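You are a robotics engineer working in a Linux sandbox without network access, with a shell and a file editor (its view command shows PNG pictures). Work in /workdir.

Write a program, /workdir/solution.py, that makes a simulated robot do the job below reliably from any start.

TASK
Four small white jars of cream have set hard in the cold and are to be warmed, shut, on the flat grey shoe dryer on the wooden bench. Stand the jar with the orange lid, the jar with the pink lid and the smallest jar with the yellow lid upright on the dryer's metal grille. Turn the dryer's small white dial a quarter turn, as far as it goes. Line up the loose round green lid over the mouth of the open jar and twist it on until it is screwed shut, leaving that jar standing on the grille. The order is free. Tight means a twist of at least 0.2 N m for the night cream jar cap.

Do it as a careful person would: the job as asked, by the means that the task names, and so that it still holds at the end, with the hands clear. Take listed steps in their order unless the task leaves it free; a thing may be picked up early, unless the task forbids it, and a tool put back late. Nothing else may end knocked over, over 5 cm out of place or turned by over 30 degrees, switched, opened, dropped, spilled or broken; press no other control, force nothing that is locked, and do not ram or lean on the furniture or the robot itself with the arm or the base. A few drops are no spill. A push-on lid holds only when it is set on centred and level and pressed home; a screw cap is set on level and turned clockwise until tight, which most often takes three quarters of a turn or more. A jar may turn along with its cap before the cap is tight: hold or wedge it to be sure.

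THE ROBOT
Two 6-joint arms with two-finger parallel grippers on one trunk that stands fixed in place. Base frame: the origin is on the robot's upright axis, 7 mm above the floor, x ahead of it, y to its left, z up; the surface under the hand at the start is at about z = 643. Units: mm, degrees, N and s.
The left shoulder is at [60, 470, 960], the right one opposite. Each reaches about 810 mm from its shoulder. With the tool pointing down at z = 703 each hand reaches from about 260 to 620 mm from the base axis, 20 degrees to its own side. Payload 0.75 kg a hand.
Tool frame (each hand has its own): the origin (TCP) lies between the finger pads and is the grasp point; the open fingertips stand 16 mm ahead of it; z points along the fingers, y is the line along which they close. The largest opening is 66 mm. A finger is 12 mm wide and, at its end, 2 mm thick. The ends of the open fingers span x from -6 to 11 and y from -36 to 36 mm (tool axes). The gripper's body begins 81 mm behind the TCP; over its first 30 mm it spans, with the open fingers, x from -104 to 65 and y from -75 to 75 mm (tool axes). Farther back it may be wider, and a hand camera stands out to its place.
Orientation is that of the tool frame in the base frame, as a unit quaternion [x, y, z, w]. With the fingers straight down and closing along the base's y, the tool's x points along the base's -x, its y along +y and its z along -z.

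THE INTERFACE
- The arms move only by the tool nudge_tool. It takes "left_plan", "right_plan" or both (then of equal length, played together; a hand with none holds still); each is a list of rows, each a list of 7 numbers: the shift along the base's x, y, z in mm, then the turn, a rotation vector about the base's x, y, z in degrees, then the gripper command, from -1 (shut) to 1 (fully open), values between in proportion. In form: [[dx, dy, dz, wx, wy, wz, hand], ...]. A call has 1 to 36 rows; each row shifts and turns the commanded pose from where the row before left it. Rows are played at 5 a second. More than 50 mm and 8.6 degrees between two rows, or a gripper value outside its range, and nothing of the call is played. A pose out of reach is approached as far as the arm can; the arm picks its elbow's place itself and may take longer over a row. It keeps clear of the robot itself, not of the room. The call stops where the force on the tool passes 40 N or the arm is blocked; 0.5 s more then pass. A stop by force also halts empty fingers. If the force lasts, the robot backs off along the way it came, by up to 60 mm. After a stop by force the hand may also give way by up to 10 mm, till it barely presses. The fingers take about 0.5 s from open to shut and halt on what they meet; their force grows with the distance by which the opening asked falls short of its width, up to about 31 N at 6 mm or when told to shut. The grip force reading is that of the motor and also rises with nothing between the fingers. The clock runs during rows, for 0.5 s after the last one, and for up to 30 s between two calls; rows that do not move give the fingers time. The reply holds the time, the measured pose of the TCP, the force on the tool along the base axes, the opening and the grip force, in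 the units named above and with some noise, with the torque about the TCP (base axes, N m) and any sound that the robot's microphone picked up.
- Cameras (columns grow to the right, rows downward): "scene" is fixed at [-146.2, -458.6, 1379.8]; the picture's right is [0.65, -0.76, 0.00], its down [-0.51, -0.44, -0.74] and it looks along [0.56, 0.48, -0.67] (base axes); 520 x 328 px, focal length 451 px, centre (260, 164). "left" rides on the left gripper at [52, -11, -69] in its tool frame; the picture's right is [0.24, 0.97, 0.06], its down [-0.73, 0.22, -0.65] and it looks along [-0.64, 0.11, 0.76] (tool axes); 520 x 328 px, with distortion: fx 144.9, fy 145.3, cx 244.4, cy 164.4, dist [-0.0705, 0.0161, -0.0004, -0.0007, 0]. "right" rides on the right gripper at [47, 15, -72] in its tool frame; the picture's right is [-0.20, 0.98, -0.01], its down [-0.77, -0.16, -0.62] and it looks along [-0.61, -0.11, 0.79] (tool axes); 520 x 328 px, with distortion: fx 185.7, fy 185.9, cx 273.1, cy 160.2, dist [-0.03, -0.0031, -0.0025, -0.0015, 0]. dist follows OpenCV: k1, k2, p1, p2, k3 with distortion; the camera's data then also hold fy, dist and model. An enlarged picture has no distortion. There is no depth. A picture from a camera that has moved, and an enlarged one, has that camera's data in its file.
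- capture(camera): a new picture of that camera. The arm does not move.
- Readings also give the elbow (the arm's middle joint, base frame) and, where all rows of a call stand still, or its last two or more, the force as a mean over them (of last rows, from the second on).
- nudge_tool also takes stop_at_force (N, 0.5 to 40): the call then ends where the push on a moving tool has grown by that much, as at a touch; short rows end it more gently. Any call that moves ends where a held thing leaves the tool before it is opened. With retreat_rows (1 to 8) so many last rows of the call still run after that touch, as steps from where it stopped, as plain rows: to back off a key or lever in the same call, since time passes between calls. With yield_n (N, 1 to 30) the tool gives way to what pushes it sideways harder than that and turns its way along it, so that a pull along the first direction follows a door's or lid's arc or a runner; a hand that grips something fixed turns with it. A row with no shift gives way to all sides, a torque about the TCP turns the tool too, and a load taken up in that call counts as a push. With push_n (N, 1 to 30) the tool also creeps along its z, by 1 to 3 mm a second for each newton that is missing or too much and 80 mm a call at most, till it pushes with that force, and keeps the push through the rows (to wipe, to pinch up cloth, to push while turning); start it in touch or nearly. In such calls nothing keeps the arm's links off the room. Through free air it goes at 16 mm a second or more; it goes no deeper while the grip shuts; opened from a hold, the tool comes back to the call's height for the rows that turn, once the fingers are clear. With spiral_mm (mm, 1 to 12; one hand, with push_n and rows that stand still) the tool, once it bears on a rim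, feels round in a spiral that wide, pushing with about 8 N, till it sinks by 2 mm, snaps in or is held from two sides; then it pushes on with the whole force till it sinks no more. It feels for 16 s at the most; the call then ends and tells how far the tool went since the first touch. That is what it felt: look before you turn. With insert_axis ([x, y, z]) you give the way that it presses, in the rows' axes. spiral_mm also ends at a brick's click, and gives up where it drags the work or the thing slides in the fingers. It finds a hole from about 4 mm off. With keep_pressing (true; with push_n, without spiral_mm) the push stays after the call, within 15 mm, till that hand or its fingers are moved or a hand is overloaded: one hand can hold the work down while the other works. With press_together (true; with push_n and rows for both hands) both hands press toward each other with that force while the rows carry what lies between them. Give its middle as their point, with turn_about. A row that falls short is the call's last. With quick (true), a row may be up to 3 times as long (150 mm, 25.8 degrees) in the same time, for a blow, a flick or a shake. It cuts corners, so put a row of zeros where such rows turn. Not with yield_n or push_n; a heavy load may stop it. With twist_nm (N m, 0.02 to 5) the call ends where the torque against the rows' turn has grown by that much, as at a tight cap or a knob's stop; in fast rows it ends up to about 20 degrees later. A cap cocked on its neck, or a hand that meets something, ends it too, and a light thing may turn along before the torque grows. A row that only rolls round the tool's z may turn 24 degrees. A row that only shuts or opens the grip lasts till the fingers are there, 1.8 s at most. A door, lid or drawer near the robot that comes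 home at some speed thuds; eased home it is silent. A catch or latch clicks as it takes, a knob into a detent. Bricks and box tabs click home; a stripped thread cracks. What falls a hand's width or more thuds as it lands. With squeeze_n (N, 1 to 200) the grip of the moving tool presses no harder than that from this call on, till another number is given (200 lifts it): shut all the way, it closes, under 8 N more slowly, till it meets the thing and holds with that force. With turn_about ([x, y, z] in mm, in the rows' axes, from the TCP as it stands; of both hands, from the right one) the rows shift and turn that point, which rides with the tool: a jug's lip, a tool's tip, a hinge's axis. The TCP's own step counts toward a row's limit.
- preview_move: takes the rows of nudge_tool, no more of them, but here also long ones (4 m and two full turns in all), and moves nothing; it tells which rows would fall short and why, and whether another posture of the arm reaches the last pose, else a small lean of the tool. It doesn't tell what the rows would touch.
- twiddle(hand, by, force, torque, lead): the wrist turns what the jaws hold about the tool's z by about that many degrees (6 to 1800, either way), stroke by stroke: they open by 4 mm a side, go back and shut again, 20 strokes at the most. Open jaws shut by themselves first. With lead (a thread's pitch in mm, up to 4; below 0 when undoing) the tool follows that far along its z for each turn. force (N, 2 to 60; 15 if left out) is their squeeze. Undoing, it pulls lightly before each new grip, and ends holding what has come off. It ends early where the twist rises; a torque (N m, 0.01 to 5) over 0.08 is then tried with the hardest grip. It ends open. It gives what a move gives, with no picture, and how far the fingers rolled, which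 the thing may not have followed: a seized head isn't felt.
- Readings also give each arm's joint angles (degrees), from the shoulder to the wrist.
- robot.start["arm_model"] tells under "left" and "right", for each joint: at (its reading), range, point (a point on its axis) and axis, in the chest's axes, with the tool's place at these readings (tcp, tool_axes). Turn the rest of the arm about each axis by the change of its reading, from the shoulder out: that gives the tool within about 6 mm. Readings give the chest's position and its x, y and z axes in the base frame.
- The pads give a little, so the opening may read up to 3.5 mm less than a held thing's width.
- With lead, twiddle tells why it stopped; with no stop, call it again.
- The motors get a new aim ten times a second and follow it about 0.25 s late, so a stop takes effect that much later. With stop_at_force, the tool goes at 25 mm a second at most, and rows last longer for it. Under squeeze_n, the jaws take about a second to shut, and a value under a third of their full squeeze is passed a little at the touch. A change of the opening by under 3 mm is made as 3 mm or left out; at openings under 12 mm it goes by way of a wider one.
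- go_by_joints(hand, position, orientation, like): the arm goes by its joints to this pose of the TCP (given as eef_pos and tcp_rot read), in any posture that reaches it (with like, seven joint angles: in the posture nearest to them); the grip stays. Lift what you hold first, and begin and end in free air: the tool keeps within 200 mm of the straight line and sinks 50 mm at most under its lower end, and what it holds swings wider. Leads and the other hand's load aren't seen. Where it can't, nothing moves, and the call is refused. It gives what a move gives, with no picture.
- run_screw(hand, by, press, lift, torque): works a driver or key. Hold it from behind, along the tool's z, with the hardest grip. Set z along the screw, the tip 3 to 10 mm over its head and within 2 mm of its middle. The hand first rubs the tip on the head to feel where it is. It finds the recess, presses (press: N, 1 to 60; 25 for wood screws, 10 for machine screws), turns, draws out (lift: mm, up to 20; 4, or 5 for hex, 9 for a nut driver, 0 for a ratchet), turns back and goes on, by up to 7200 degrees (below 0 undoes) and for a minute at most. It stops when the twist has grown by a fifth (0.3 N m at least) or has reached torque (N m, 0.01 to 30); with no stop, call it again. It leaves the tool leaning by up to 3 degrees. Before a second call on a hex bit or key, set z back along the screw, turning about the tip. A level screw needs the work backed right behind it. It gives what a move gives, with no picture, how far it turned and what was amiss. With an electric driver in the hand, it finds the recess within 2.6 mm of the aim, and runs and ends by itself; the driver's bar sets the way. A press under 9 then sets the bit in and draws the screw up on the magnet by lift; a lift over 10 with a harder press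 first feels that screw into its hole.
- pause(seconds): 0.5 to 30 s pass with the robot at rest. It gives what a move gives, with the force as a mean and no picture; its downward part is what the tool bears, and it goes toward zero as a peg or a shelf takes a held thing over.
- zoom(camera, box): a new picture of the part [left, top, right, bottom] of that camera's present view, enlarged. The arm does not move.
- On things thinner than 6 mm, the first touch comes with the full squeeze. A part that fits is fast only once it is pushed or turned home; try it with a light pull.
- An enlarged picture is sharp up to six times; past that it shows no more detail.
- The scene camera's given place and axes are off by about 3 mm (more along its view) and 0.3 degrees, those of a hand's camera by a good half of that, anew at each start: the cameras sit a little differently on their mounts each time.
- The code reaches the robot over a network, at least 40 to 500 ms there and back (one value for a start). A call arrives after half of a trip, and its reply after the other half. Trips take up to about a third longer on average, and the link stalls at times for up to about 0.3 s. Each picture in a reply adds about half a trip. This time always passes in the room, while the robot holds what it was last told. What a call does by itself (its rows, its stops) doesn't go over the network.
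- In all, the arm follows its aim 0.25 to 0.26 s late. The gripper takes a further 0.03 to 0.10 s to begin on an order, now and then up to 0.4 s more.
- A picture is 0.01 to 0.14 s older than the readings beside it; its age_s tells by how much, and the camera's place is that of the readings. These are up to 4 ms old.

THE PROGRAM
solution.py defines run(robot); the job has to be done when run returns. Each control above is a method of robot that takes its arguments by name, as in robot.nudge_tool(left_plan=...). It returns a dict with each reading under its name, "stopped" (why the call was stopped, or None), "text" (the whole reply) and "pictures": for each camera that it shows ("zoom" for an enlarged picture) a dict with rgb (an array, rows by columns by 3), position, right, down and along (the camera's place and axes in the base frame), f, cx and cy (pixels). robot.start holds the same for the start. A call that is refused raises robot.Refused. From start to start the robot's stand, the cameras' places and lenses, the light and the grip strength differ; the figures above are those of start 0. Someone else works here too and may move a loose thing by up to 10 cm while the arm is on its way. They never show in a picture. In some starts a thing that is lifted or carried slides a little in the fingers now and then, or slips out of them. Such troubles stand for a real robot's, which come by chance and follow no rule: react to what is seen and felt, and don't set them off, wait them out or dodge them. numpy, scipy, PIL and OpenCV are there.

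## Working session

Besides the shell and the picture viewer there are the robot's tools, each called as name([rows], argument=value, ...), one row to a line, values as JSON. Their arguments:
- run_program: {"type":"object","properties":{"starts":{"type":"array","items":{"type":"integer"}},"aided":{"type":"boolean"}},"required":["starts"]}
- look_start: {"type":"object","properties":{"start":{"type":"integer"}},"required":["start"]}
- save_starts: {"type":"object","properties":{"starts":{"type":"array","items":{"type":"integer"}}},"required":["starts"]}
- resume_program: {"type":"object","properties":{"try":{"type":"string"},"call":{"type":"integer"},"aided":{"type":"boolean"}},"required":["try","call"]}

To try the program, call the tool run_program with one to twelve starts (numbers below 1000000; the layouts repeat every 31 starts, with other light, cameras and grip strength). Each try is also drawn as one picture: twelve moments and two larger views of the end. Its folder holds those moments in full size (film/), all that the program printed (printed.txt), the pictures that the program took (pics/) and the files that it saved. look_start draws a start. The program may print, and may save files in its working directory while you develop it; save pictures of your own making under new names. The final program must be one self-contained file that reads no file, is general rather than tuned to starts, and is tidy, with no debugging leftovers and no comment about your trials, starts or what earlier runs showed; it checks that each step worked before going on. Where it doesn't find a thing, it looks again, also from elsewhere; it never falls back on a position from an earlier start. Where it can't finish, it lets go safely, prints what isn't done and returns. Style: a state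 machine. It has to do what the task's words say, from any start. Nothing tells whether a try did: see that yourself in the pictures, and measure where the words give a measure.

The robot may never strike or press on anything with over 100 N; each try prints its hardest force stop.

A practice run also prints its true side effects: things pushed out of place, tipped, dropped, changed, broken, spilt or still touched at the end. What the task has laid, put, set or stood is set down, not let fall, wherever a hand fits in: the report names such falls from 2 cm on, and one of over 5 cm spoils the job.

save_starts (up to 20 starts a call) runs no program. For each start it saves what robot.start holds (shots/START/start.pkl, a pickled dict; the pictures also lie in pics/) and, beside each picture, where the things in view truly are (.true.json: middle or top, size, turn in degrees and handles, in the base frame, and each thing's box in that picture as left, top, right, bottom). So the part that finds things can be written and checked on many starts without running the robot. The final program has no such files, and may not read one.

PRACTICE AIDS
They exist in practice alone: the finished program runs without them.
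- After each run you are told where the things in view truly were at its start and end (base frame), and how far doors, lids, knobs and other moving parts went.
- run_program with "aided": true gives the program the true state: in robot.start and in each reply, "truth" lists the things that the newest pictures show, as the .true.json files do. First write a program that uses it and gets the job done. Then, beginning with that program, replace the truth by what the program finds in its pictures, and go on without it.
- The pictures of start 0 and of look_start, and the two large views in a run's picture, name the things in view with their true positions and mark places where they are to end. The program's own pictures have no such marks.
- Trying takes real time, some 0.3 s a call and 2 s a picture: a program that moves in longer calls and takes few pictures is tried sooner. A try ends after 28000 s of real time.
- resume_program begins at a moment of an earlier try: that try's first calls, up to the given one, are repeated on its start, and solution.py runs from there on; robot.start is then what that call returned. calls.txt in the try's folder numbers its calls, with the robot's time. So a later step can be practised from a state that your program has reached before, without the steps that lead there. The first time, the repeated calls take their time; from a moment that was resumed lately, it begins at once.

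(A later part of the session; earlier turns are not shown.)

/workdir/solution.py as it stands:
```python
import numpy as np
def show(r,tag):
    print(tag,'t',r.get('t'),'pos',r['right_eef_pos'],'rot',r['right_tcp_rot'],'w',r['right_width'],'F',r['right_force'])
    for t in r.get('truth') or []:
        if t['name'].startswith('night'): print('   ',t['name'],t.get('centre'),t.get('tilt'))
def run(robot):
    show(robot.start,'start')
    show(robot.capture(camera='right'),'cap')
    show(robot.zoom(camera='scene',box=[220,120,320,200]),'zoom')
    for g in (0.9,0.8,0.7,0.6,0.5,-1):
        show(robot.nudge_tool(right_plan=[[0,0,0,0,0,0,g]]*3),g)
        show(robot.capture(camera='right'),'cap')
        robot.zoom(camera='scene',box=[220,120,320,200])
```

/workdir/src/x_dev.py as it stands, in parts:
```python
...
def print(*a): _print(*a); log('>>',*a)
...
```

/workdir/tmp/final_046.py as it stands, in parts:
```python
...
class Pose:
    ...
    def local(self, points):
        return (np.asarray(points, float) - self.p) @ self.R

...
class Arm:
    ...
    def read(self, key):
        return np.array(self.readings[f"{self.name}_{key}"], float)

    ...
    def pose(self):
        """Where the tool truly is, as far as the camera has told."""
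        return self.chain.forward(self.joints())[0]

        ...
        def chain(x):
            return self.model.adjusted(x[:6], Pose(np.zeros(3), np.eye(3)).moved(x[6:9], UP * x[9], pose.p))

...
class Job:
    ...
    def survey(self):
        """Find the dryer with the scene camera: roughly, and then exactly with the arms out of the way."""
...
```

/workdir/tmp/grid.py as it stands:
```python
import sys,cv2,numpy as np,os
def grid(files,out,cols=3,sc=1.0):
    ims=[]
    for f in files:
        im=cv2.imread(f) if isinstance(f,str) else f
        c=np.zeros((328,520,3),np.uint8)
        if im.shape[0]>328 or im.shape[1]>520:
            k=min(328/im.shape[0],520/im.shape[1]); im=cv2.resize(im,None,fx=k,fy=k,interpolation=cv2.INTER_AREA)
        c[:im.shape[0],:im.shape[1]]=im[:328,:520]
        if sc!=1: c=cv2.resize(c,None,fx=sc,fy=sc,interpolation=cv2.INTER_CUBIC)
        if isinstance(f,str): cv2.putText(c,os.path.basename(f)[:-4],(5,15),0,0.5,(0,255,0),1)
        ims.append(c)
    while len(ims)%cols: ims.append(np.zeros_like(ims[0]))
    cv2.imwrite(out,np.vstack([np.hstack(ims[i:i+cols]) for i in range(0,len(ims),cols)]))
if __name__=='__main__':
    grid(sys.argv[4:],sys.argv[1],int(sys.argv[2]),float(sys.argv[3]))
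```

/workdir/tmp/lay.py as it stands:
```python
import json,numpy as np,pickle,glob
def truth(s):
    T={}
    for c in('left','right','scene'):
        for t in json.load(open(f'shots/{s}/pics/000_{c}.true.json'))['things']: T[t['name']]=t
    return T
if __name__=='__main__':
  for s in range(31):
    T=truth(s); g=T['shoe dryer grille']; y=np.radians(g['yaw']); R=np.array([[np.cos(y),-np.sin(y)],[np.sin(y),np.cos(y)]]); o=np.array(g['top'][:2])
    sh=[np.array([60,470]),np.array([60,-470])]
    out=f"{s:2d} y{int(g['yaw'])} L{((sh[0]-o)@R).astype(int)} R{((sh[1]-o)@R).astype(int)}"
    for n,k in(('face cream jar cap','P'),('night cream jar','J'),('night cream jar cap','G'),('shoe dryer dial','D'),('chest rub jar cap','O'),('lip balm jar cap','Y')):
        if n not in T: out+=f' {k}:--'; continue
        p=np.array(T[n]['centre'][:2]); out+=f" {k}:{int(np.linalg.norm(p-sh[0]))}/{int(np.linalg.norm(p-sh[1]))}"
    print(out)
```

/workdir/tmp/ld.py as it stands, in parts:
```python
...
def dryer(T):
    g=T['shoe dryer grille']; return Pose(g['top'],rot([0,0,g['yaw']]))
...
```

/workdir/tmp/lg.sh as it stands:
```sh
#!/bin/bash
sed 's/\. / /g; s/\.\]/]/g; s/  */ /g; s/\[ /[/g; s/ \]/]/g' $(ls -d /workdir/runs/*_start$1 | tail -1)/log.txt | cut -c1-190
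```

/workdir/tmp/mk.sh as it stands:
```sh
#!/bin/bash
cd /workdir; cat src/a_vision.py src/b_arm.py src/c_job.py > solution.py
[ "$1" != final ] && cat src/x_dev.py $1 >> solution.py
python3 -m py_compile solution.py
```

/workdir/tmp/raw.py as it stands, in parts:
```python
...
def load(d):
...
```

```bash
cd /workdir; bash tmp/mk.sh; sed -n 1,330p src/a_vision.py
```

```text
"""Warm four jars of cream on a shoe dryer.

The program screws the green lid on the open jar, stands the other three jars on the grille and
turns the dial. The slats of the grille tell both hands where they truly are; the things are found
by their colours and outlines. Lengths are in mm and angles in degrees. The dryer's frame has its
origin on the middle of the grille, u (x) along the slats toward the console and v (y) to the back.
"""
import copy
import itertools
import math
from collections import Counter, namedtuple
from enum import Enum, auto

import cv2
import numpy as np
from scipy.optimize import least_squares
from scipy.spatial.transform import Rotation

UP = np.array([0.0, 0.0, 1.0])
DOWN = np.diag([-1.0, 1.0, -1.0])

# The dryer and what surrounds it, in the dryer's frame.
GRILLE_HEIGHT = 700.0
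SLAT_PITCH = 20.0
SLAT_V = np.arange(15) * SLAT_PITCH - 136.5
SLAT_HALF_WIDTH = 4.5
SLAT_HALF_LENGTH = 130.0
BENCH = -50.0
BENCH_SPANS = (-222.0, 460.0), (-189.0, 225.0)
DIAL_TOP = np.array([185.0, -110.0, 58.0])
FIXTURES = [
    ((-150, -160, BENCH), (220, 160, 0)),  # housing
    ((150, -160, BENCH), (220, 160, 40)),  # console
    ((-900, -900, -900), (900, 900, BENCH)),  # bench
    ((425, -900, BENCH), (900, 900, 160)),  # the bench's far end, where other things stand
    ((215, 185, BENCH), (330, 900, 200)),  # plug and cord
    ((-900, 240, BENCH), (900, 900, 900)),  # wall
    ((-2000, -600, -900), (-720, 900, 900)),  # the room's side, where the water heater hangs
]

# The things. A colour is a chroma against the grille's grey, with its spread along and across its hue.
Thing = namedtuple("Thing", "name radius height colour spread length", defaults=[0.0])
PINK = Thing("the jar with the pink lid", 28.95, 52.8, (0.41, 0.34), (0.18, 0.09))
ORANGE = Thing("the jar with the orange lid", 24.95, 54.8, (0.52, 0.85), (0.32, 0.15))
YELLOW = Thing("the jar with the yellow lid", 18.95, 32.8, (0.18, 0.78), (0.25, 0.09))
LID = Thing("the green lid", 27.95, 12.5, (-0.49, -0.21), (0.2, 0.12))
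OPEN_JAR = Thing("the open jar", 27.0, 54.0, (0.04, 0.06), (0.25, 0.15))
SHUT_JAR = LID._replace(name="the jar with the green lid", height=58.3)
DIAL = OPEN_JAR._replace(name="the dial", radius=14.0, height=15.8)
BENCH_JARS = ORANGE, YELLOW, PINK
THINGS = *BENCH_JARS, LID, OPEN_JAR, SHUT_JAR
# A jar on its side has a length, and the middle of its lid counts as its top.
LYING = {jar: jar._replace(height=jar.radius, length=jar.height) for jar in (SHUT_JAR, *BENCH_JARS)}
MOUTH = 23.15, 1.4  # radius of the foil in the open jar's top, and its depth

# The robot: its platform in the base frame, its hand in the tool's frame, and its soft joints.
PLATFORM = (-300, -605, 775), (185, 605, 840)
FULL_OPENING = 66.0
FINGERTIP = np.array([3.4, 0.0, 16.0])
FINGER_EDGES = (-2, -21, -28, -20), (9, 23, 29, 20), (33, 38, 40, 40), (35.5, 55, 61, 61)
HAND_BOXES = [
    ((-20, -76, -99), (24, 76, -79)),  # rail
    ((24, -24, -93), (62, 24, -71)),  # camera
    ((-114, -23, -140), (-38, 23, -97)),  # bracket
    ((-42, -42, -200), (42, 42, -120)),  # wrist
]
JOINT_PLAY = np.array([0.06, 0.92, 0.22, 0.04, 0.06, 0.08])
JOINT_ERROR = np.array([0.7, 0.5, 0.4, 2.0, 1.3, 2.0])
JOINT_GIVE = np.array([0.0, 0.22, 0.25, 0.0, 0.0, 0.0])


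# ------------------------------------------------------------------------------ geometry


def unit(v):
    return v / np.linalg.norm(v)


def rot(vector):
    """Rotation matrix of a rotation vector in degrees."""
    return Rotation.from_rotvec(np.asarray(vector, float), degrees=True).as_matrix()


def rotvec(matrix):
    return Rotation.from_matrix(matrix).as_rotvec(degrees=True)


def wrap(degrees):
    return (degrees + 180.0) % 360.0 - 180.0


def heading(v):
    return math.degrees(math.atan2(v[1], v[0]))


def swing(a, b):
    """The rotation vector that takes direction a to direction b."""
    axis = np.cross(a, b)
    size = np.linalg.norm(axis)
    return axis / max(size, 1e-9) * math.degrees(math.atan2(size, a @ b))


def circle(axis, count):
    """Unit vectors evenly spaced round an axis."""
    first = unit(np.cross(axis, [1.0, 0.3, 0.1]))
    angles = np.arange(count) * 2 * np.pi / count
    return np.outer(np.cos(angles), first) + np.outer(np.sin(angles), np.cross(axis, first))


def soften(misses, scale):
    """Residuals for a least-squares fit in which misses beyond scale count ever less."""
    return np.sign(misses) * scale * np.sqrt(np.log1p((misses / scale) ** 2))


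def cube(middle, half):
    return middle + half * np.stack(np.meshgrid(*[[-1.0, 0.0, 1.0]] * 3), -1).reshape(-1, 3)


class Pose:
    """A rigid transform: a place p and axes R."""

    def __init__(self, p, R):
        self.p = np.array(p, float)
        self.R = np.array(R, float)

    def __matmul__(self, other):
        return Pose(self.apply(other.p), self.R @ other.R)

    def inv(self):
        return Pose(-self.R.T @ self.p, self.R.T)

    def apply(self, points):
        return np.asarray(points, float) @ self.R.T + self.p

    def local(self, points):
        return (np.asarray(points, float) - self.p) @ self.R

    def moved(self, shift=(0, 0, 0), turn=(0, 0, 0), about=None):
        """This pose turned about a point (its own origin by default), then shifted."""
        about = self.p if about is None else np.asarray(about, float)
        Q = rot(turn)
        return Pose(about + Q @ (self.p - about) + shift, Q @ self.R)


def pick(image, px):
    """Values of image at pixel coordinates; NaN outside the picture."""
    flat = np.nan_to_num(px - 0.5, nan=-10.0).clip(-10, 1e4).reshape(-1, 2).astype(np.float32)
    grid = np.pad(flat, ((0, -len(flat) % 256), (0, 0))).reshape(-1, 256, 2)
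    out = cv2.remap(image, grid, None, cv2.INTER_LINEAR, borderValue=(np.nan,) * 4)
    return out.reshape(grid.size // 2, -1)[:len(flat)].reshape(px.shape[:-1] + image.shape[2:])


class View:
    """A picture with its lens and the camera's pose as it was read."""

    def __init__(self, picture):
        axes = np.column_stack([picture["right"], picture["down"], picture["along"]])
        self.pose = Pose(picture["position"], Rotation.from_matrix(axes).as_matrix())
        self.rgb = np.asarray(picture["rgb"])
        self.height, self.width = self.rgb.shape[:2]
        self.f = np.array([picture["f"], picture.get("fy", picture["f"])], float)
        self.centre = np.array([picture["cx"], picture["cy"]], float)
        self.dist = np.array(picture.get("dist", np.zeros(5)), float)
        self.plain = self.rgb.astype(np.float32) / 255.0
        self.log = np.log(self.rgb.astype(np.float32) + 6.0)

    def project(self, points, pose):
        """Pixel coordinates of points for a camera at pose; NaN where out of the lens's field."""
        q = pose.local(points)
        depth = np.where(q[..., 2] > 1.0, q[..., 2], np.nan)
        x, y = q[..., 0] / depth, q[..., 1] / depth
        if self.dist.any():
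            k1, k2, p1, p2, k3 = self.dist
            r2 = x * x + y * y
            r2 = np.where(r2 < 4.0, r2, np.nan)
            gain = 1 + r2 * (k1 + r2 * (k2 + r2 * k3))
            x, y = (x * gain + 2 * p1 * x * y + p2 * (r2 + 2 * x * x),
                    y * gain + p1 * (r2 + 2 * y * y) + 2 * p2 * x * y)
        return np.stack([x, y], -1) * self.f + self.centre

    def sample(self, image, points, pose):
        """Values of image at the points' projections; NaN outside the picture."""
        return pick(image, self.project(points, pose))

    def slat_image(self):
        """High where the surface is brighter and warmer, as the slats are against the housing."""
        warm = cv2.GaussianBlur(self.log[..., 0] - self.log[..., 2], (0, 0), 0.7)
        return self.log.mean(2) + 2.0 * warm


def plane_grid(us, vs, z=0.0):
    u, v = np.meshgrid(us, vs)
    return np.stack([u, v, np.full_like(u, z)], -1)


def stripes(flat, step):
    """The stripes of a flattened picture, with shading and strong edges evened out."""
    seen = np.isfinite(flat).astype(np.float32)
    flat = np.nan_to_num(flat)
    sigma = 0.4 * SLAT_PITCH / step

    def mean(image):
        return cv2.GaussianBlur(image * seen, (0, 0), sigma) / (cv2.GaussianBlur(seen, (0, 0), sigma) + 1e-3)

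    band = flat - mean(flat)
    return band / np.sqrt(mean(band * band) + 0.05 ** 2) * seen


def stripe_peak(band, step, max_turn, max_scale):
    """Strength, direction (degrees off the rows' normal) and relative period of the stripes."""
    size = 512
    spectrum = np.abs(np.fft.rfft2(band.T, (size, size)))
    fu = np.fft.fftfreq(size, step)[:, None]
    fv = np.fft.rfftfreq(size, step)[None, :]
    period = 1.0 / (np.hypot(fu, fv) * SLAT_PITCH + 1e-9)
    turn = np.degrees(np.arctan2(-fu, fv))
    spectrum[(np.abs(turn) > max_turn) | (np.abs(period - 1) > max_scale)] = 0
    i = np.unravel_index(spectrum.argmax(), spectrum.shape)
    return spectrum[i], turn[i], period[i]


def coarse_grille(view, pose, pivot, max_tilt):
    """Camera pose in the dryer's frame to within a few mm, from a guess that is degrees off."""
    image, step = view.slat_image(), 2.5
    span = np.arange(-170.0, 171.0, step)
    grid = plane_grid(span, span)

    def trial(tilt):
        band = stripes(view.sample(image, grid, pose.moved(turn=[*tilt, 0], about=pivot)), step)
        return stripe_peak(band, step, 12.0, 0.15)

    tilt = np.zeros(2)
    for reach, count in ((max_tilt, 7), (max_tilt / 4, 5), (max_tilt / 12, 3)) if max_tilt else ():
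        offsets = np.linspace(-reach, reach, count)
        tilts = [tilt + (a, b) for a in offsets for b in offsets]
        tilt = max(tilts, key=lambda t: trial(t)[0])
    _, turn, period = trial(tilt)
    pose = pose.moved(turn=[*tilt, -turn], about=pivot)
    return pose.moved(shift=[0, 0, pose.p[2] * (1 / period - 1)])


def spot_dryer(view):
    """Rough pose of the grille, from the strongest patch of stripes at about its height."""
    step = 4.0
    xs, ys = np.arange(100.0, 1100.0, step), np.arange(-1100.0, 1100.0, step)
    grid = plane_grid(xs, ys, GRILLE_HEIGHT)
    band = stripes(view.sample(view.slat_image(), grid, view.pose), step)
    best = (0.0,)
    for yaw in np.arange(-180.0, 0.0, 3.0):
        across = rot([0, 0, yaw])[:, 1]
        phase = (grid @ across * 2 * np.pi / SLAT_PITCH).astype(np.float32)
        power = np.hypot(*(cv2.blur(band * wave(phase), (50, 50)) for wave in (np.cos, np.sin)))
        i = np.unravel_index(power.argmax(), power.shape)
        if power[i] > best[0]:
            best = power[i], grid[i], yaw + (0.0 if grid[i] @ across > 0 else 180.0)
    return Pose(best[1], rot([0, 0, best[2]])) if best[0] > 0.1 else None


def place_slats(view, pose, reach):
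    """The camera's pose shifted along the grille so that all the stripes fall on slats."""
    step = 2.0
    us, vs = np.arange(-130.0, 131.0, step), np.arange(-146.0, 154.0, step)
    wide = [np.arange(t[0] - reach, t[-1] + reach + 1, step) for t in (us, vs)]
    flat = view.sample(view.slat_image(), plane_grid(*wide), pose)
    band, seen = stripes(flat, step), np.isfinite(flat).astype(np.float32)
    wave = np.tile(np.cos(2 * np.pi * (vs - SLAT_V[0]) / SLAT_PITCH)[:, None], len(us)).astype(np.float32)
    match, cover = (cv2.matchTemplate(a, b, cv2.TM_CCORR) for a, b in ((band, wave), (seen, wave * wave)))
    score = match - 0.5 * match.max() / cover.max() * cover
    shifts = plane_grid(*[np.arange(-reach, reach + 1, step)] * 2)
    score -= 0.01 * score.max() * np.linalg.norm(shifts, axis=-1) / SLAT_PITCH
    return pose.moved(-shifts[np.unravel_index(score.argmax(), score.shape)])


def best_match(profiles, template, step):
    """Offset from the middle, correlation and contrast of template's best match in each profile."""
    template = template - template.mean()
    template /= np.linalg.norm(template)
    windows = np.lib.stride_tricks.sliding_window_view(profiles, len(template), -1)
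    gain = windows @ template
    spread = windows.std(-1) * math.sqrt(len(template))
    match = np.nan_to_num(gain / (spread + 0.01), nan=-1.0)
    i = match.argmax(-1)[..., None].clip(1, match.shape[-1] - 2)
    a, b, c = (np.take_along_axis(match, i + k, -1)[..., 0] for k in (-1, 0, 1))
    is_peak = (b >= a) & (b >= c) & (a > -1) & (c > -1)
    fraction = (0.5 * (a - c) / np.minimum(a - 2 * b + c, -1e-9)).clip(-1, 1)
    offset = (i[..., 0] + fraction - (match.shape[-1] - 1) / 2) * step
    contrast = np.nan_to_num(np.take_along_axis(gain, i, -1)[..., 0]) / math.sqrt(len(template))
    return offset, np.where(is_peak, b, -1.0), contrast


def slat_marks(view, image, pose, reach, end_reach):
    """Points seen on the slats' middle lines and ends: (points, axis measured, true value)."""
    step = 0.5
    us = np.arange(-115.0, 116.0, 10.0)
    t = np.arange(-13 - reach, 13.01 + reach, step)
    u, v, du, dv = np.meshgrid(us, SLAT_V, np.linspace(-4, 4, 5), t, indexing="ij")
    profiles = view.sample(image, np.stack([u + du, v + dv, 0 * u], -1), pose).mean(2)
    t = np.arange(-13, 13.01, step)
    offset, match, contrast = best_match(profiles, np.clip(SLAT_HALF_WIDTH - np.abs(t), -1, 1), step)
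    good = (match > 0.8) & (contrast > 0.03)
    u, v = u[:, :, 0, 0][good], v[:, :, 0, 0][good]
    lines = np.column_stack([u, v + offset[good], 0 * u, np.ones_like(u), v])

    t = np.arange(-10 - end_reach, 10.01 + end_reach, step)
    across = np.array([-11, -9, -2.5, -1, 1, 2.5, 9, 11])
    side, v, dv, du = np.meshgrid([-1.0, 1.0], SLAT_V, across, t, indexing="ij")
    values = view.sample(image, np.stack([side * (SLAT_HALF_LENGTH + du), v + dv, 0 * v], -1), pose)
    profiles = np.einsum("ijkl,k->ijl", values, np.where(np.abs(across) < 5, 0.25, -0.25))
    offset, match, contrast = best_match(profiles, np.clip(-np.arange(-10, 10.01, step), -1, 1), step)
    outside = (side[:, :, 0] * 0 + t > offset[..., None] + 3) & (t < offset[..., None] + 10)
    rest = np.abs(np.nansum(profiles * outside, -1)) / np.maximum(outside.sum(-1), 1)
    good = (match > 0.8) & (contrast > 0.03) & (rest < 0.7 * contrast)
    good[1] &= pose.p[0] - SLAT_HALF_LENGTH < 0.45 * pose.p[2]  # or else the console hides these ends
    side, v = side[:, :, 0, 0][good], v[:, :, 0, 0][good]
    ends = np.column_stack([side * (SLAT_HALF_LENGTH + offset[good]), v, 0 * v, 0 * v, side * SLAT_HALF_LENGTH])
    return lines, ends


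def fit_grille(view, pose, pivot, prior):
    """Refine the camera's pose in the dryer's frame on the slats. Returns pose and marks used."""
    image, guess, x = view.slat_image(), pose, np.zeros(6)
    for reach, end_reach, soft in ((6, 4, 1.0), (5, np.clip(prior[0], 4, 20), 1.0), (3, 4, 0.5), (2, 2, 0.3)):
        lines, ends = slat_marks(view, image, pose, reach, end_reach)
        marks = np.vstack([lines, ends])
        if len(lines) < 25:
            return None
        rays = pose.local(marks[:, :3])
        axis, rows = marks[:, 3].astype(int), np.arange(len(marks))
        weight = np.clip(np.median(np.linalg.norm(rays, axis=1)) / np.linalg.norm(rays, axis=1), 0.3, 2.0)
```

```bash
cd /workdir; sed -n 330,649p src/a_vision.py
```

```text
        def misses(x):
            camera = guess.moved(x[:3], x[3:], pivot)
            d = rays @ camera.R.T
            hits = camera.p - d * (camera.p[2] / d[:, 2:])
            return (hits[rows, axis] - marks[:, 4]) * weight

        x = least_squares(lambda x: np.r_[misses(x), 0.3 * x / prior], x, loss="cauchy", f_scale=soft).x
        pose = guess.moved(x[:3], x[3:], pivot)
    close = np.abs(misses(x)) < 1.0
    return pose, close[:len(lines)].sum(), close[len(lines):].sum()


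def miscount(view, pose):
    """By how many slats the stripes in the picture lie beyond those of the model.

    A slat stands out from the gaps beside it, and looks like the next one toward the middle.
    """
    image = view.slat_image()
    us, vs = np.arange(-120.0, 121.0, 4.0), SLAT_V[0] + SLAT_PITCH * np.arange(-2, len(SLAT_V) + 2)

    def at(outward):
        grids = [plane_grid(us + du, vs + np.sign(vs) * outward) for du in (-1.5, 0, 1.5)]
        return view.sample(image, grids, pose).mean(0)

    usual = np.nanmedian((at(0) - at(-10))[3:-3]).clip(0.03)
    inner, outer = (at(0) - at(-10)) / usual, (at(0) - at(10)) / usual
    alike = 1.5 - np.maximum(np.abs(at(0) - at(-20)), np.abs(at(6) - at(-14))) / usual
    rows = sum(np.nan_to_num(np.minimum(inner, test).clip(0, 1), nan=0.5).mean(1) for test in (outer, alike))
    return int(np.convolve(rows, np.ones(len(SLAT_V)), "valid").argmax()) - 2


def search_grille(view, pose, pivot, prior, max_tilt, reach):
    """Like fit_grille, from a guess that may be degrees and centimetres off. It may be out by a whole slat."""
    return fit_grille(view, place_slats(view, coarse_grille(view, pose, pivot, max_tilt), reach), pivot, prior)


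def fall(differences):
    """How much an image of one channel falls off, or how much one of three channels changes."""
    differences = np.nan_to_num(differences)
    return differences[..., 0] if differences.shape[-1] == 1 else np.sqrt((differences ** 2).mean(-1))


def edge_offsets(image, px, normals, reach, least):
    """How far along each normal image falls most steeply; NaN where it falls by less than least."""
    t = np.arange(-reach - 3.0, reach + 3.01, 0.5)[:, None]
    lines = [(px + normals[:, ::-1] * [side, -side])[:, None] + t * normals[:, None] for side in (-1.0, 0.0, 1.0)]
    profiles = pick(np.atleast_3d(image), np.array(lines)).mean(0)
    kernel = np.array([1, 2, 3, 4, 4, 3, 0, -3, -4, -4, -3, -2, -1]) / 17.0
    falls = fall(np.lib.stride_tricks.sliding_window_view(profiles, len(kernel), 1) @ kernel)
    i = falls.argmax(1).clip(1, falls.shape[1] - 2)
    a, b, c = (falls[np.arange(len(i)), i + k] for k in (-1, 0, 1))
    offset = (i + (0.5 * (a - c) / np.minimum(a - 2 * b + c, -1e-9)).clip(-1, 1)) * 0.5 - reach
    return np.where((b > least) & (b >= a) & (b >= c), offset, np.nan)


def edge_pixels(view, camera, points, tangents, inner):
    """Pixels of points on an outline, and its normals there, pointing away from the inner points."""
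    px = view.project(points, camera)
    normals = (view.project(points + 0.2 * tangents, camera) - px)[:, ::-1] * [1, -1]
    normals /= np.linalg.norm(normals, axis=1, keepdims=True) + 1e-12
    return px, normals * np.sign(((px - view.project(inner, camera)) * normals).sum(1))[:, None]


def fit_shape(view, camera, image, least, shape, shifts, spread):
    """Fit shape(x) -> (points, tangents, inner points) to where image falls off outward by least or more.

    The first three parameters shift the shape. The fit starts from the best of the given shifts and
    ends on the edges of the plain picture. Returns x and which points of the outline lie on an edge.
    """
    x = np.zeros(len(spread))
    points, tangents, inner = shape(x)
    mm = view.f[0] / max(camera.local(points)[:, 2].mean(), 30.0)
    smooth = np.atleast_3d(cv2.GaussianBlur(image, (0, 0), max(0.6 * mm, 0.5)))
    normals = edge_pixels(view, camera, points, tangents, inner)[1] * max(mm, 1.0)
    px = view.project(points + shifts[:, None], camera)
    falls = fall(pick(smooth, px - normals) - pick(smooth, px + normals))
    x[:3] = shifts[np.tanh(falls / (2 * least)).mean(1).argmax()]
    for reach in (2.5, 1.4, 0.9, 0.4):
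        if reach < 1.0:
            image, least = view.plain, 0.02
        px, normals = edge_pixels(view, camera, *shape(x))
        edges = px + normals * edge_offsets(image, px, normals, math.ceil(max(reach * mm, 2.0)), least)[:, None]

        def misses(x):
            return ((edges - view.project(shape(x)[0], camera)) * normals).sum(1) / mm

        def residuals(step):
            return np.r_[2.0 * soften(np.nan_to_num(misses(x + step)), max(reach / 5, 0.5 / mm)), (x + step) / spread]

        x = x + least_squares(residuals, np.zeros(len(x)), max_nfev=15).x
    return x, np.abs(misses(x)) < max(1.2 / mm, 0.35)


def lattice(*spans):
    """All combinations of the given values, one in each row."""
    return np.stack(np.meshgrid(*spans), -1).reshape(-1, len(spans)).astype(float)


def finger_outline(width):
    """Points on the edges of both fingertips in the tool's frame, their tangents and inner points."""
    points, tangents, inner = [], [], []
    for side in (-1.0, 1.0):
        y = side * width / 2
        for origin, way, first, last in (([3.4, y, 16], [1, 0, 0], -3.8, 3.8),
                                         ([-1.57, y, 16], [-0.136, 0, -1], 2, 20),
                                         ([8.37, y + 2.25 * side, 16], [0.204, 0.424 * side, -1], 1, 12)):
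            points += [np.add(origin, t * np.array(way)) for t in np.linspace(first, last, 12)]
            tangents += [way] * 12
            inner += [[3.4, y + 3 * side, 8]] * 12
    return np.array(points), np.array(tangents, float), np.array(inner)


def fit_mount(view, mount, width):
    """The camera's true pose on the hand, from where it sees the fingertips; None if unsure."""
    points, tangents, inner = finger_outline(width)
    span = np.arange(-8.0, 8.1)
    shift, found = fit_shape(view, mount, -view.log.mean(2), 0.12, lambda x: (points + x, tangents, inner + x),
                             lattice(span, span, span[::2]), [10.0] * 3)
    found = found.reshape(6, -1).mean(1)
    return mount.moved(-shift) if found.mean() > 0.7 and min(found[0], found[3]) > 0.4 else None


def round_outline(eye, top, axis, profile, count=72):
    """Outline, seen from eye, of a round thing whose profile is a list of (radius, depth below its top)."""
    outward = circle(axis, count)
    radius, depth = np.array(profile, float).T
    widest = ((radius - (outward @ (eye - top))[:, None]) / ((eye - top) @ axis + depth)).argmax(1)
    middles = top - np.outer(depth[widest], axis)
    return middles + outward * radius[widest, None], np.cross(axis, outward), middles


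def lid_profile(radius):
    return [(radius - 1.2, 0.0), (radius - 0.5, 0.3), (radius - 0.2, 1.0), (radius - 0.2, LID.height)]


def chroma(view):
    """Colour without brightness: red against green, and both against blue."""
    r, g, b = np.moveaxis(view.log, -1, 0)
    return cv2.GaussianBlur(np.stack([r - g, (r + g) / 2 - b], -1), (0, 0), 0.8)


def colour_cast(view, camera):
    """The chroma of the grille's grey, for a camera placed in the dryer's frame."""
    span = np.arange(-120.0, 121.0, 5.0)
    return np.nanmedian(view.sample(chroma(view), plane_grid(span, span), camera).reshape(-1, 2), 0)


def colour_match(colours, thing):
    """From 0 to 1: how well chromas fit the thing's."""
    along = unit(np.array(thing.colour))
    off = (colours - thing.colour) @ np.array([along, along[::-1] * [1, -1]]).T / thing.spread
    return np.nan_to_num(np.exp(-0.5 * (off ** 2).sum(-1)))


def likeness(colours, own):
    """From 0 to 1: how well each row of chromas fits its own one."""
    distance = np.linalg.norm(colours - own[..., None, :], axis=-1)
    return np.exp(-0.5 * (distance / (0.06 + 0.14 * np.linalg.norm(own, axis=-1, keepdims=True))) ** 2)


def lid_scores(view, camera, colours, thing, tops):
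    """How much each place looks like an even disc of the thing's size and colour."""
    around = circle(UP, 20)
    disc = np.vstack([around * 0.8, around[::2] * 0.45]) * thing.radius
    inside = view.sample(colours, tops[:, None] + disc, camera)
    own = np.median(np.nan_to_num(inside), 1)
    near_side = ((camera.p - tops) @ around.T > 0)[..., None]
    rim = view.sample(colours, tops[:, None] + around * (thing.radius + 5) - near_side * LID.height * UP, camera)
    contrast = np.nan_to_num(likeness(inside, own)).mean(1) - np.nan_to_num(likeness(rim, own), nan=0.5).mean(1)
    return np.sqrt(colour_match(own, thing)) * contrast


def mouth_scores(view, camera, colours, thing, tops):
    """How much each place looks like the smooth grey disc of foil in the open jar's top."""
    image, around, radius = cv2.GaussianBlur(view.log, (0, 0), 0.7), circle(UP, 20), MOUTH[0]

    def ring(size, depth=MOUTH[1]):
        return view.sample(image, tops[:, None] + around * size - UP * depth, camera)

    inside = np.array([ring(radius * share) for share in (0.87, 0.65, 0.43, 0.2)])
    rough = np.maximum(fall(inside[:-1] - inside[1:]), fall(inside - np.roll(inside, 1, 2))[:-1])
    smooth = (np.exp(-0.5 * (rough / 0.09) ** 2) * np.isfinite(inside[0, ..., 0])).mean((0, 2))
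    edge = np.tanh(np.maximum(fall(ring(radius + 2.1) - inside[0]), fall(ring(radius + 5.6) - inside[0])) / 0.15)
    grey = colour_match(view.sample(colours, tops[:, None] + 8.0 * around, camera).mean(1), thing)
    return (smooth * edge.mean(1)) ** 2 * grey


def ray_depths(eye, rays, middles, axes, radius, ends):
    """For each cylinder, how far each ray goes before it meets it; infinite where it doesn't."""
    origins = eye - middles
    along, slope = (origins * axes).sum(1, keepdims=True), axes @ rays.T + 1e-9
    a, b = 1.0 - slope ** 2, origins @ rays.T - along * slope
    root = np.sqrt((b * b - a * ((origins ** 2).sum(1, keepdims=True) - along ** 2 - radius ** 2)).clip(0))
    faces = np.array([(end - along) / slope for end in ends])
    enter, leave = np.maximum((-b - root) / a, faces.min(0)), np.minimum((root - b) / a, faces.max(0))
    return np.where(enter < leave, enter, np.inf)


def fit_lying(view, camera, thing, middle, axis=None):
    """Fit a jar on its side to the patch of colour at middle. Returns how well, its lid's middle and its axis."""
    across = circle(unit(middle - camera.p), 4)[:2]
    points = middle + lattice(*[np.linspace(-1.8, 1.8, 44)] * 2) @ across * thing.radius
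    rays = (points - camera.p) / np.linalg.norm(points - camera.p, axis=1, keepdims=True)
    colours, blue = chroma(view), np.nan_to_num(view.sample(view.log, points, camera)[:, 2])
    own = np.median(view.sample(colours, cube(middle, 2.5), camera), 0)
    patch = likeness(view.sample(colours, points, camera), own) > 0.45
    white = np.tanh(blue - np.median(blue))
    half, best = LID.height / 2, UP * (0.0 if axis is None else heading(axis))
    for step, turns in ((0.25 * thing.radius, np.arange(0.0, 360.0, 20.0)), (2.0, np.arange(0.0, 360.0, 15.0)),
                        (0.7, np.arange(-10.0, 11.0, 2.5))):
        trials = best + lattice(*[np.arange(-3, 4) * step] * 2, turns if axis is None else [0.0])
        middles, axes = middle + trials * [1, 1, 0], rot(trials * UP)[:, :, 0]
        lid = ray_depths(camera.p, rays, middles, axes, thing.radius, (half, -half))
        body = ray_depths(camera.p, rays, middles, axes, thing.radius - 2.0, (-half, half - thing.length))
        shared = ((lid < body) & patch).sum(1) / ((lid < body) | patch).sum(1)
        i = (shared + 0.1 * (body < lid) @ white / (1 + (body < lid).sum(1))).argmax()
        best = trials[i]
    return shared[i], middles[i], axes[i]


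def lying_scores(view, camera, colours, thing, tops):
    """How much the likeliest patches of the thing's colour look like the lid of a jar on its side."""
    own = np.median(np.nan_to_num(view.sample(colours, tops[:, None] + 3.0 * circle(UP, 8), camera)), 1)
    near, far = (likeness(view.sample(colours, tops[:, None] + size * thing.radius * circle(UP, 20), camera), own)
                 for size in (0.45, 1.7))
    blobs = np.sqrt(colour_match(own, thing)) * np.nan_to_num(np.sqrt(near.mean(1)) - 2.0 * far.mean(1))
    scores = np.zeros(len(tops))
    for _ in range(3):
        i = blobs.argmax()
        if blobs[i] > 0.2:
            scores[i] = colour_match(own[i], thing) ** 0.1 * fit_lying(view, camera, thing, tops[i])[0] - 0.35
        blobs[np.linalg.norm(tops - tops[i], axis=1) < 1.5 * thing.radius] = 0.0
    return scores


def place_scores(view, camera, cast, thing, tops):
    """For each of the places, how much it looks like the top of the thing, up to 1."""
    colours = chroma(view) - cast.astype(np.float32)
    rate = mouth_scores if thing is OPEN_JAR else lying_scores if thing.length else lid_scores
    likely = np.argsort(-colour_match(view.sample(colours, tops, camera), thing))[:20000 if thing is OPEN_JAR else 5000]
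    scores = np.zeros(len(tops))
    scores[likely] = rate(view, camera, colours, thing, tops[likely])
    return scores


def fit_lid(view, camera, thing, tops, axis=UP, reach=4.5, tilt=2.0):
    """Top and axis of a lid that is within reach (mm) of one of the tops, and within tilt (degrees); or None."""
    colours, top = chroma(view), tops[0]
    own = np.median(np.nan_to_num(view.sample(colours, top + 0.4 * thing.radius * circle(axis, 16), camera)), 0)
    shades = (colours @ own / (own @ own + 1e-6)).clip(1.0, 2.0)[..., None] * own  # a sheen may pale the top
    image = -np.tanh(np.linalg.norm(colours - shades, axis=-1) / np.clip(0.6 * np.linalg.norm(own), 0.3, 0.5))
    sideways = circle(axis, 4)[:2]
    span = np.arange(-reach, reach + 0.1, 1.5)
    shifts = lattice(span, span) @ circle(unit(top - camera.p), 4)[:2]

    def shape(x):
        return round_outline(camera.p, top + x[:3], rot(x[3:] @ sideways) @ axis, lid_profile(thing.radius))

    most, best = 0.5, None
    for top in tops:
        x, found = fit_shape(view, camera, image, 0.15, shape, shifts, [10.0] * 3 + [tilt] * 2)
        if found.mean() > most:
            most, best = found.mean(), (top + x[:3], rot(x[3:] @ sideways) @ axis)
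        if most > 0.88:
            break
    return best


def is_upturned(view, camera, top):
    """Whether the green lid shows its hollow side: a bright rim round a darker inside."""
    rings = np.array([0.97, 0.94, 0.85, 0.8])[:, None, None] * LID.radius * circle(UP, 36)
    light = view.sample(view.log.mean(2), top + rings, camera)
    return np.nanmedian(light[:2].max(0) - light[2:].mean(0)) > 0.3


def fit_mouth(view, camera, top):
    """Top and axis of the open jar, which is within a few mm of the guess; None if it isn't."""

    def fit(shifts):
        return fit_shape(view, camera, view.log, 0.05, lambda x: round_outline(camera.p, top + x, UP, [MOUTH]),
                         shifts, [5.0, 5.0, 0.7])

    first = fit(lattice(*[np.arange(-5.0, 5.1)] * 2, [-2.0, 0.0, 2.0]))
    farther = fit(first[0][None] + 3.0 * unit((top - camera.p) * [1, 1, 0]))  # the neck's near rim can mislead
    x, found = max(first, farther, key=lambda result: result[1].mean())
    return (top + x, UP) if found.mean() > 0.45 else None


def locate(view, camera, cast, thing, guess, reach):
    """The exact top of an upright thing that stands within reach of the guess; None if none does."""
    offsets = lattice(*[np.arange(-reach, reach + 0.1, 2.0)] * 2, [0.0])
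    scores = place_scores(view, camera, cast, thing, guess + offsets)
    depths = np.outer([0.0, -5.0, 5.0, -10.0, 10.0], unit(guess - camera.p))
    for i in (scores.argmax(), (scores * (np.linalg.norm(offsets, axis=1) < 7.0)).argmax()):
        if scores[i] > (0.3 if thing is OPEN_JAR else 0.15):
            top = guess + offsets[i]
            fit = fit_mouth(view, camera, top) if thing is OPEN_JAR else fit_lid(view, camera, thing, top + depths)
            if fit and abs(fit[0][2] - guess[2]) < 11.0:
                return fit[0]
    return None


def fit_dial(view, camera, top):
    """The middle of the dial's top and the way that its black bar points; None if they don't show."""
    light, span = view.log.mean(2), np.arange(-18.0, 18.1, 1.2)
    profile = [(DIAL.radius - 1.7, 0.0), (DIAL.radius + 0.1, DIAL.height)]
    x, found = fit_shape(view, camera, light, 0.15, lambda x: round_outline(camera.p, top + x, UP, profile),
                         lattice(span, span, np.arange(-10.0, 11.0, 5.0)), [10.0, 10.0, 4.0])
    grid = plane_grid(*[np.arange(-11.0, 11.1, 0.2)] * 2)
    values = np.where(np.linalg.norm(grid, axis=-1) < 11.0, view.sample(light, top + x + grid, camera), np.nan)
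    black, white = np.nanpercentile(values, [3, 50])
    if found.mean() < 0.3 or not white - black > 0.6:
        return None
    blobs = cv2.connectedComponents(np.uint8(values < 0.6 * black + 0.4 * white))[1]
    bar = grid[blobs == np.bincount(blobs[blobs > 0]).argmax()]
    _, spread, ways = np.linalg.svd(bar - bar.mean(0), full_matrices=False)
    if not 150 < len(bar) < 1200 or spread[0] < 2.0 * spread[1]:
        return None
    return top + x, ways[0] * np.sign(ways[0] @ bar.mean(0))
```

```bash
cd /workdir; bash tmp/lg.sh 201 | head -12; echo ....; bash tmp/lg.sh 203 | grep -v "correct\|hook\|agree" | sed -n '1,200p' | grep -n -i -B2 -A2 "yellow\|weak" | cut -c1-170 | head -80
```

```text
== SURVEY call 0 t 0 cpu 0
 STOP call 2 stopped in row 3 (left hand): the force on the tool passed its limit at 40 N (the readings are from after the stop); the commanded pose is now the mea
>> SURVEY: stopped in row 3 (left hand): the force on the tool passed its limit at 40 N (the readings are from after the stop); the commanded pose is now the measured one
== SURVEY call 2 t 1.6 cpu 1
 noted orange[294 -129]e4 yellow[291 -15]e1 pink[-192 -117]e1 green[93 -96]e3 open[-78 -93]e3
== BRING_NEAR call 10 t 9.7 cpu 1
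 plan right [14 -60 110] lean 0 q [13 34 88 0 58 -0] gap 53.0
 fit_mount failed
 plan right [39 -35 110] lean 0 q [10 36 83 -0 60 -54] gap 88.0
 agree -1.06 [-22.4 -3 6.7]
 agree -0.06 [-2.5 -5 6.7]
 agree -0.72 [17.4 -6.9 6.7]
....
1-== SURVEY call 0 t 0 cpu 0
2: noted orange[309 -138]e3 yellow[-183 207]e529 pink[-189 -105]e5 green[90 -99]e3 open[-81 -93]e0
3-== BRING_NEAR call 7 t 7.5 cpu 1
4- plan right [13 -60 110] lean 0 q [20 37 85 0 59 -0] gap 55.0
--
46-== CHECK_JAR call 144 t 231.8 cpu 7
47-== TAKE_JAR call 144 t 231.8 cpu 7
48: noted greenJ[-89 -95]e2 orange[60 -27]e1 yellow[-171 183]e509 pink[-189 -105]e5
49: noted greenJ[-89 -95]e2 orange[60 -27]e1 yellow[-189 150]e515 pink[-189 -105]e5
50: noted greenJ[-89 -95]e2 orange[60 -27]e1 yellow[-222 210]e566 pink[-189 -105]e5
51: noted greenJ[-89 -95]e2 orange[60 -27]e1 yellow[-183 207]e529 pink[-189 -105]e5
52:>> TAKE_JAR: the jar with the yellow lid is not where it seemed to be
53-== RECOVER call 152 t 239.3 cpu 10
54-== CHECK_JAR call 152 t 239.3 cpu 10
55: noted greenJ[-89 -95]e2 orange[60 -27]e1 yellow[-138 126]e461 pink[-189 -105]e5
56-== TAKE_JAR call 153 t 239.3 cpu 10
57- plan right [-137 125 36] lean 42 q [27 68 48 0 22 0] gap 18.0
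58: weak spot 0.36
59: fit_lid failed yellow
60- lying spot 0.20 [-490 230.8 -8]
61- noted greenJ[-89 -95]e2 orange[60 -27]e1 pink[-189 -105]e5
62- lying spot 0.18 [-493 227.8 -8]
63: noted greenJ[-89 -95]e2 orange[60 -27]e1 yellow[-120 108]e439 pink[-189 -105]e5
64: measure yellow FAILED true at [301 -8.8 -16.8]
65- plan right [-120 113 36] lean 42 q [31 66 53 -37 27 53] gap 18.0
66: weak spot 0.23
67: fit_lid failed yellow
68- lying spot 0.10 [-481 215.8 -8]
69- noted greenJ[-89 -95]e2 orange[60 -27]e1 pink[-189 -105]e5
70- lying spot 0.12 [-481 221.8 -8]
71: noted greenJ[-89 -95]e2 orange[60 -27]e1 yellow[-171 183]e509 pink[-189 -105]e5
72: measure yellow FAILED true at [301 -8.8 -16.8]
73- lying spot 0.11 [-445 149.8 42]
74: noted greenJ[-89 -95]e2 orange[60 -27]e1 yellow[-138 126]e461 pink[-189 -105]e5
75- plan right [-137 125 36] lean 42 q [27 68 48 0 21 0] gap 18.0
76: weak spot 0.34
77: fit_lid failed yellow
78- lying spot 0.20 [-490 230.8 -8]
79: noted greenJ[-89 -95]e2 orange[60 -27]e1 yellow[-147 102]e464 pink[-189 -105]e5
80- lying spot 0.19 [-493 227.8 -8]
81: noted greenJ[-89 -95]e2 orange[60 -27]e1 yellow[-132 75]e443 pink[-189 -105]e5
82: measure yellow FAILED true at [301 -8.8 -16.8]
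83- plan right [-134 79 28] lean 32 q [29 63 56 0 28 0] gap 10.0
84: weak spot 0.31
85: fit_lid failed yellow
86- lying spot 0.20 [-490 230.8 -8]
87- noted greenJ[-89 -95]e2 orange[60 -27]e1 pink[-189 -105]e5
88- lying spot 0.20 [-481 221.8 -8]
89: noted greenJ[-89 -95]e2 orange[60 -27]e1 yellow[-171 132]e492 pink[-189 -105]e5
90: measure yellow FAILED true at [301 -8.8 -16.8]
91:>> TAKE_JAR: the jar with the yellow lid is not where it seemed to be
92-== RECOVER call 188 t 293.1 cpu 24
93-== CHECK_JAR call 190 t 301.1 cpu 24
--
119- plan right [-175 -101 140] lean 0 q [41 43 66 -0 70 0] gap 70.0
120- lying spot 0.13 [-514 230.8 -8]
121: noted greenJ[-89 -95]e2 orange[60 -27]e1 pink[-42 -7]e4 yellow[-207 216]e555
122- lying spot 0.14 [-448 98.8 42]
123: noted greenJ[-89 -95]e2 orange[60 -27]e1 pink[-42 -7]e4 yellow[-186 153]e513
124- lying spot 0.12 [-445 149.8 42]
125- noted greenJ[-89 -95]e2 orange[60 -27]e1 pink[-42 -7]e4
--
136- plan right [13 -98 190] lean 0 q [22 22 92 -0 65 0] gap 123.0
137- lying spot 0.19 [-508 230.8 -8]
138: noted greenJ[-89 -95]e2 orange[60 -27]e1 pink[-42 -7]e4 yellow[-147 102]e464
139- lying spot 0.13 [-445 152.8 42]
140: noted greenJ[-89 -95]e2 orange[60 -27]e1 pink[-42 -7]e4 yellow[-147 102]e464
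141- plan right [-148 106 29] lean 42 q [31 67 52 -23 21 31] gap 11.0
142: weak spot 0.37
143: fit_lid failed yellow
144: fit_lid failed yellow
145- lying spot 0.15 [-478 227.8 -8]
146- noted greenJ[-89 -95]e2 orange[60 -27]e1 pink[-42 -7]e4
147- lying spot 0.13 [-442 107.8 42]
148- noted greenJ[-89 -95]e2 orange[60 -27]e1 pink[-42 -7]e4
149: measure yellow FAILED true at [301 -8.8 -16.8]
150- lying spot 0.09 [-442 143.8 42]
151- noted greenJ[-89 -95]e2 orange[60 -27]e1 pink[-42 -7]e4
--
157- plan right [-175 -101 140] lean 0 q [41 43 66 0 70 0] gap 70.0
```

```bash
cd /workdir; python3 - <<'E'
from PIL import Image, ImageDraw
import os
d='runs/046_start201/pics/'
fs=sorted(f for f in os.listdir(d) if f.endswith('png'))[:6]
W,H=520,328
g=Image.new('RGB',(W*3,H*2))
for i,f in enumerate(fs):
    im=Image.open(d+f).convert('RGB'); im.thumbnail((W,H)); ImageDraw.Draw(im).text((3,3),f,fill=(255,255,0)); g.paste(im,(i%3*W,i//3*H))
g.save('tmp/g.png')
E
```

```text
(no output)
```

View /workdir/tmp/g.png

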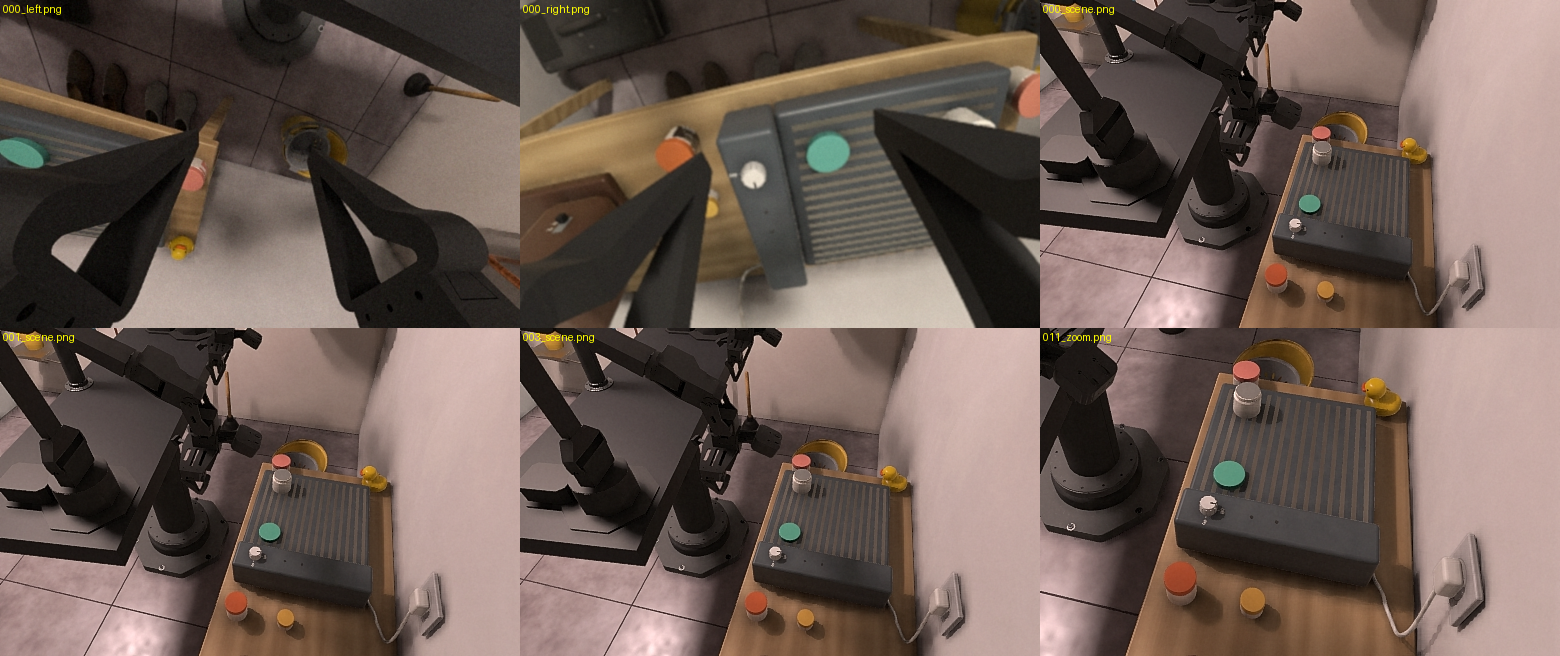

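```bash
cd /workdir; cat tmp/ld.py; python3 - <<'E'
import sys,pickle; sys.path.insert(0,'tmp')
import numpy as np
np.set_printoptions(precision=1,suppress=True,linewidth=200)
ns={}
exec(open('tmp/final_046.py').read(),ns)
S=pickle.load(open('runs/047_start201/snap.pkl','rb'))
st=S['start']
for k in st:
    if k.startswith('left') or k.startswith('right'): print(k,st[k])
class R:
    start=st; Refused=RuntimeError
    def capture(s,camera): return st
    def nudge_tool(s,**k): print(np.array(list(k.values())[0])); raise SystemExit
j=ns['Job'](R())
try: j.survey()
except SystemExit: pass
print(j.dryer.p, ns['heading'](j.dryer.R[:,0]))
for a in j.arms: print(a.name, j.dryer.local(a.pose().p), j.dryer.local(a.chain.shoulder), j.dryer.local(a.read('elbow')))
for r in S['raw'][:6]: print(r[0],r[2],r[4],r[5])
E
```

```text
import sys,json,cv2,pickle,glob,numpy as np
sys.path.insert(0,'/workdir/src'); sys.path.insert(0,'/workdir/tmp')
from a_vision import *
from lay import truth
from grid import grid
np.set_printoptions(precision=1,suppress=True,linewidth=170)
def pic(path):
    j=json.load(open(path+'.json')); j['rgb']=cv2.imread(path+'.png')[...,::-1].copy(); return View(j)
def dryer(T):
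    g=T['shoe dryer grille']; return Pose(g['top'],rot([0,0,g['yaw']]))
spot=place_scores
left_eef_pos [283.7, -53.9, 928.0]
left_tcp_rot [0.001, 1.0, 0.008, -0.004]
left_force [-1.8, 4.6, -1.0]
left_moment [-0.05, -0.03, 0.02]
left_width 65.9
left_grip_force 0.1
left_joint angles [66.9, 52.9, 0.0, 30.4, 0.1, 97.6, 66.7]
left_elbow [167.9, 217.1, 1093.0]
right_eef_pos [341.1, -465.0, 927.5]
right_tcp_rot [-0.001, 1.0, -0.001, -0.004]
right_force [-0.7, 0.2, -0.2]
right_moment [-0.03, 0.09, -0.03]
right_width 65.9
right_grip_force 0.0
right_joint angles [1.2, -8.1, 0.0, 125.5, -0.1, 63.1, 1.1]
right_elbow [76.9, -470.0, 1265.0]
[[-0.6 15.1 25.2 -0.7 -0.4 -4.3  1. ]
 [-2.4 17.1 15.6 -0.  -0.1 -4.3  1. ]
 [-3.7 19.1 13.9 -0.  -0.1 -4.3  1. ]
 [-4.9 20.9 12.  -0.  -0.1 -4.3  1. ]
 [-6.  22.5  9.9 -0.  -0.1 -4.3  1. ]]
[ 636. -376.  700.] -96.00000000000001
left [-283.5 -384.   228. ] [-781.1 -661.2  259.9] [-540.9 -527.5  393. ]
right [ 119.3 -284.   227.5] [ 153.8 -562.9  259.9] [ 151.9 -546.2  565. ]
left [ 174.2   24.7 1011.1] [75.4 23.  69.5  0.3 89.3 39.1] [  5.6 -24.3   4.5]
left [ 103.2  129.  1025.8] [82.5 -1.3 98.8  0.3 82.8 18.8] [  3.4 -17.    5.2]
left [ 60.2 245.1 989.3] [ 89.2 -23.2 126.4   0.4  76.5  -1.3] [  2.3 -14.1   4.7]
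right [ 267.  -566.6  992.1] [-24.5 -22.7 125.8  -0.   76.6  -0.1] [12.3 -4.3  1.7]
right [ 264.3 -567.1  990.1] [-24.9 -23.  126.4  -0.1  76.7   0.2] [12.6 -5.6  2.7]
right [ 388.1 -531.4  949.9] [-11.1  -1.  112.6   0.1  69.5  -0.3] [-12.5   1.5  -2.7]
```

```bash
cd /workdir; python3 - <<'E'
from PIL import Image, ImageDraw
import os
d='runs/046_start203/pics/'
fs=sorted(f for f in os.listdir(d) if f.endswith('png'))[:6]
W,H=520,328
g=Image.new('RGB',(W*3,H*2))
for i,f in enumerate(fs):
    im=Image.open(d+f).convert('RGB'); im.thumbnail((W,H)); ImageDraw.Draw(im).text((3,3),f,fill=(255,255,0)); g.paste(im,(i%3*W,i//3*H))
g.save('tmp/g.png')
E
```

```text
(no output)
```

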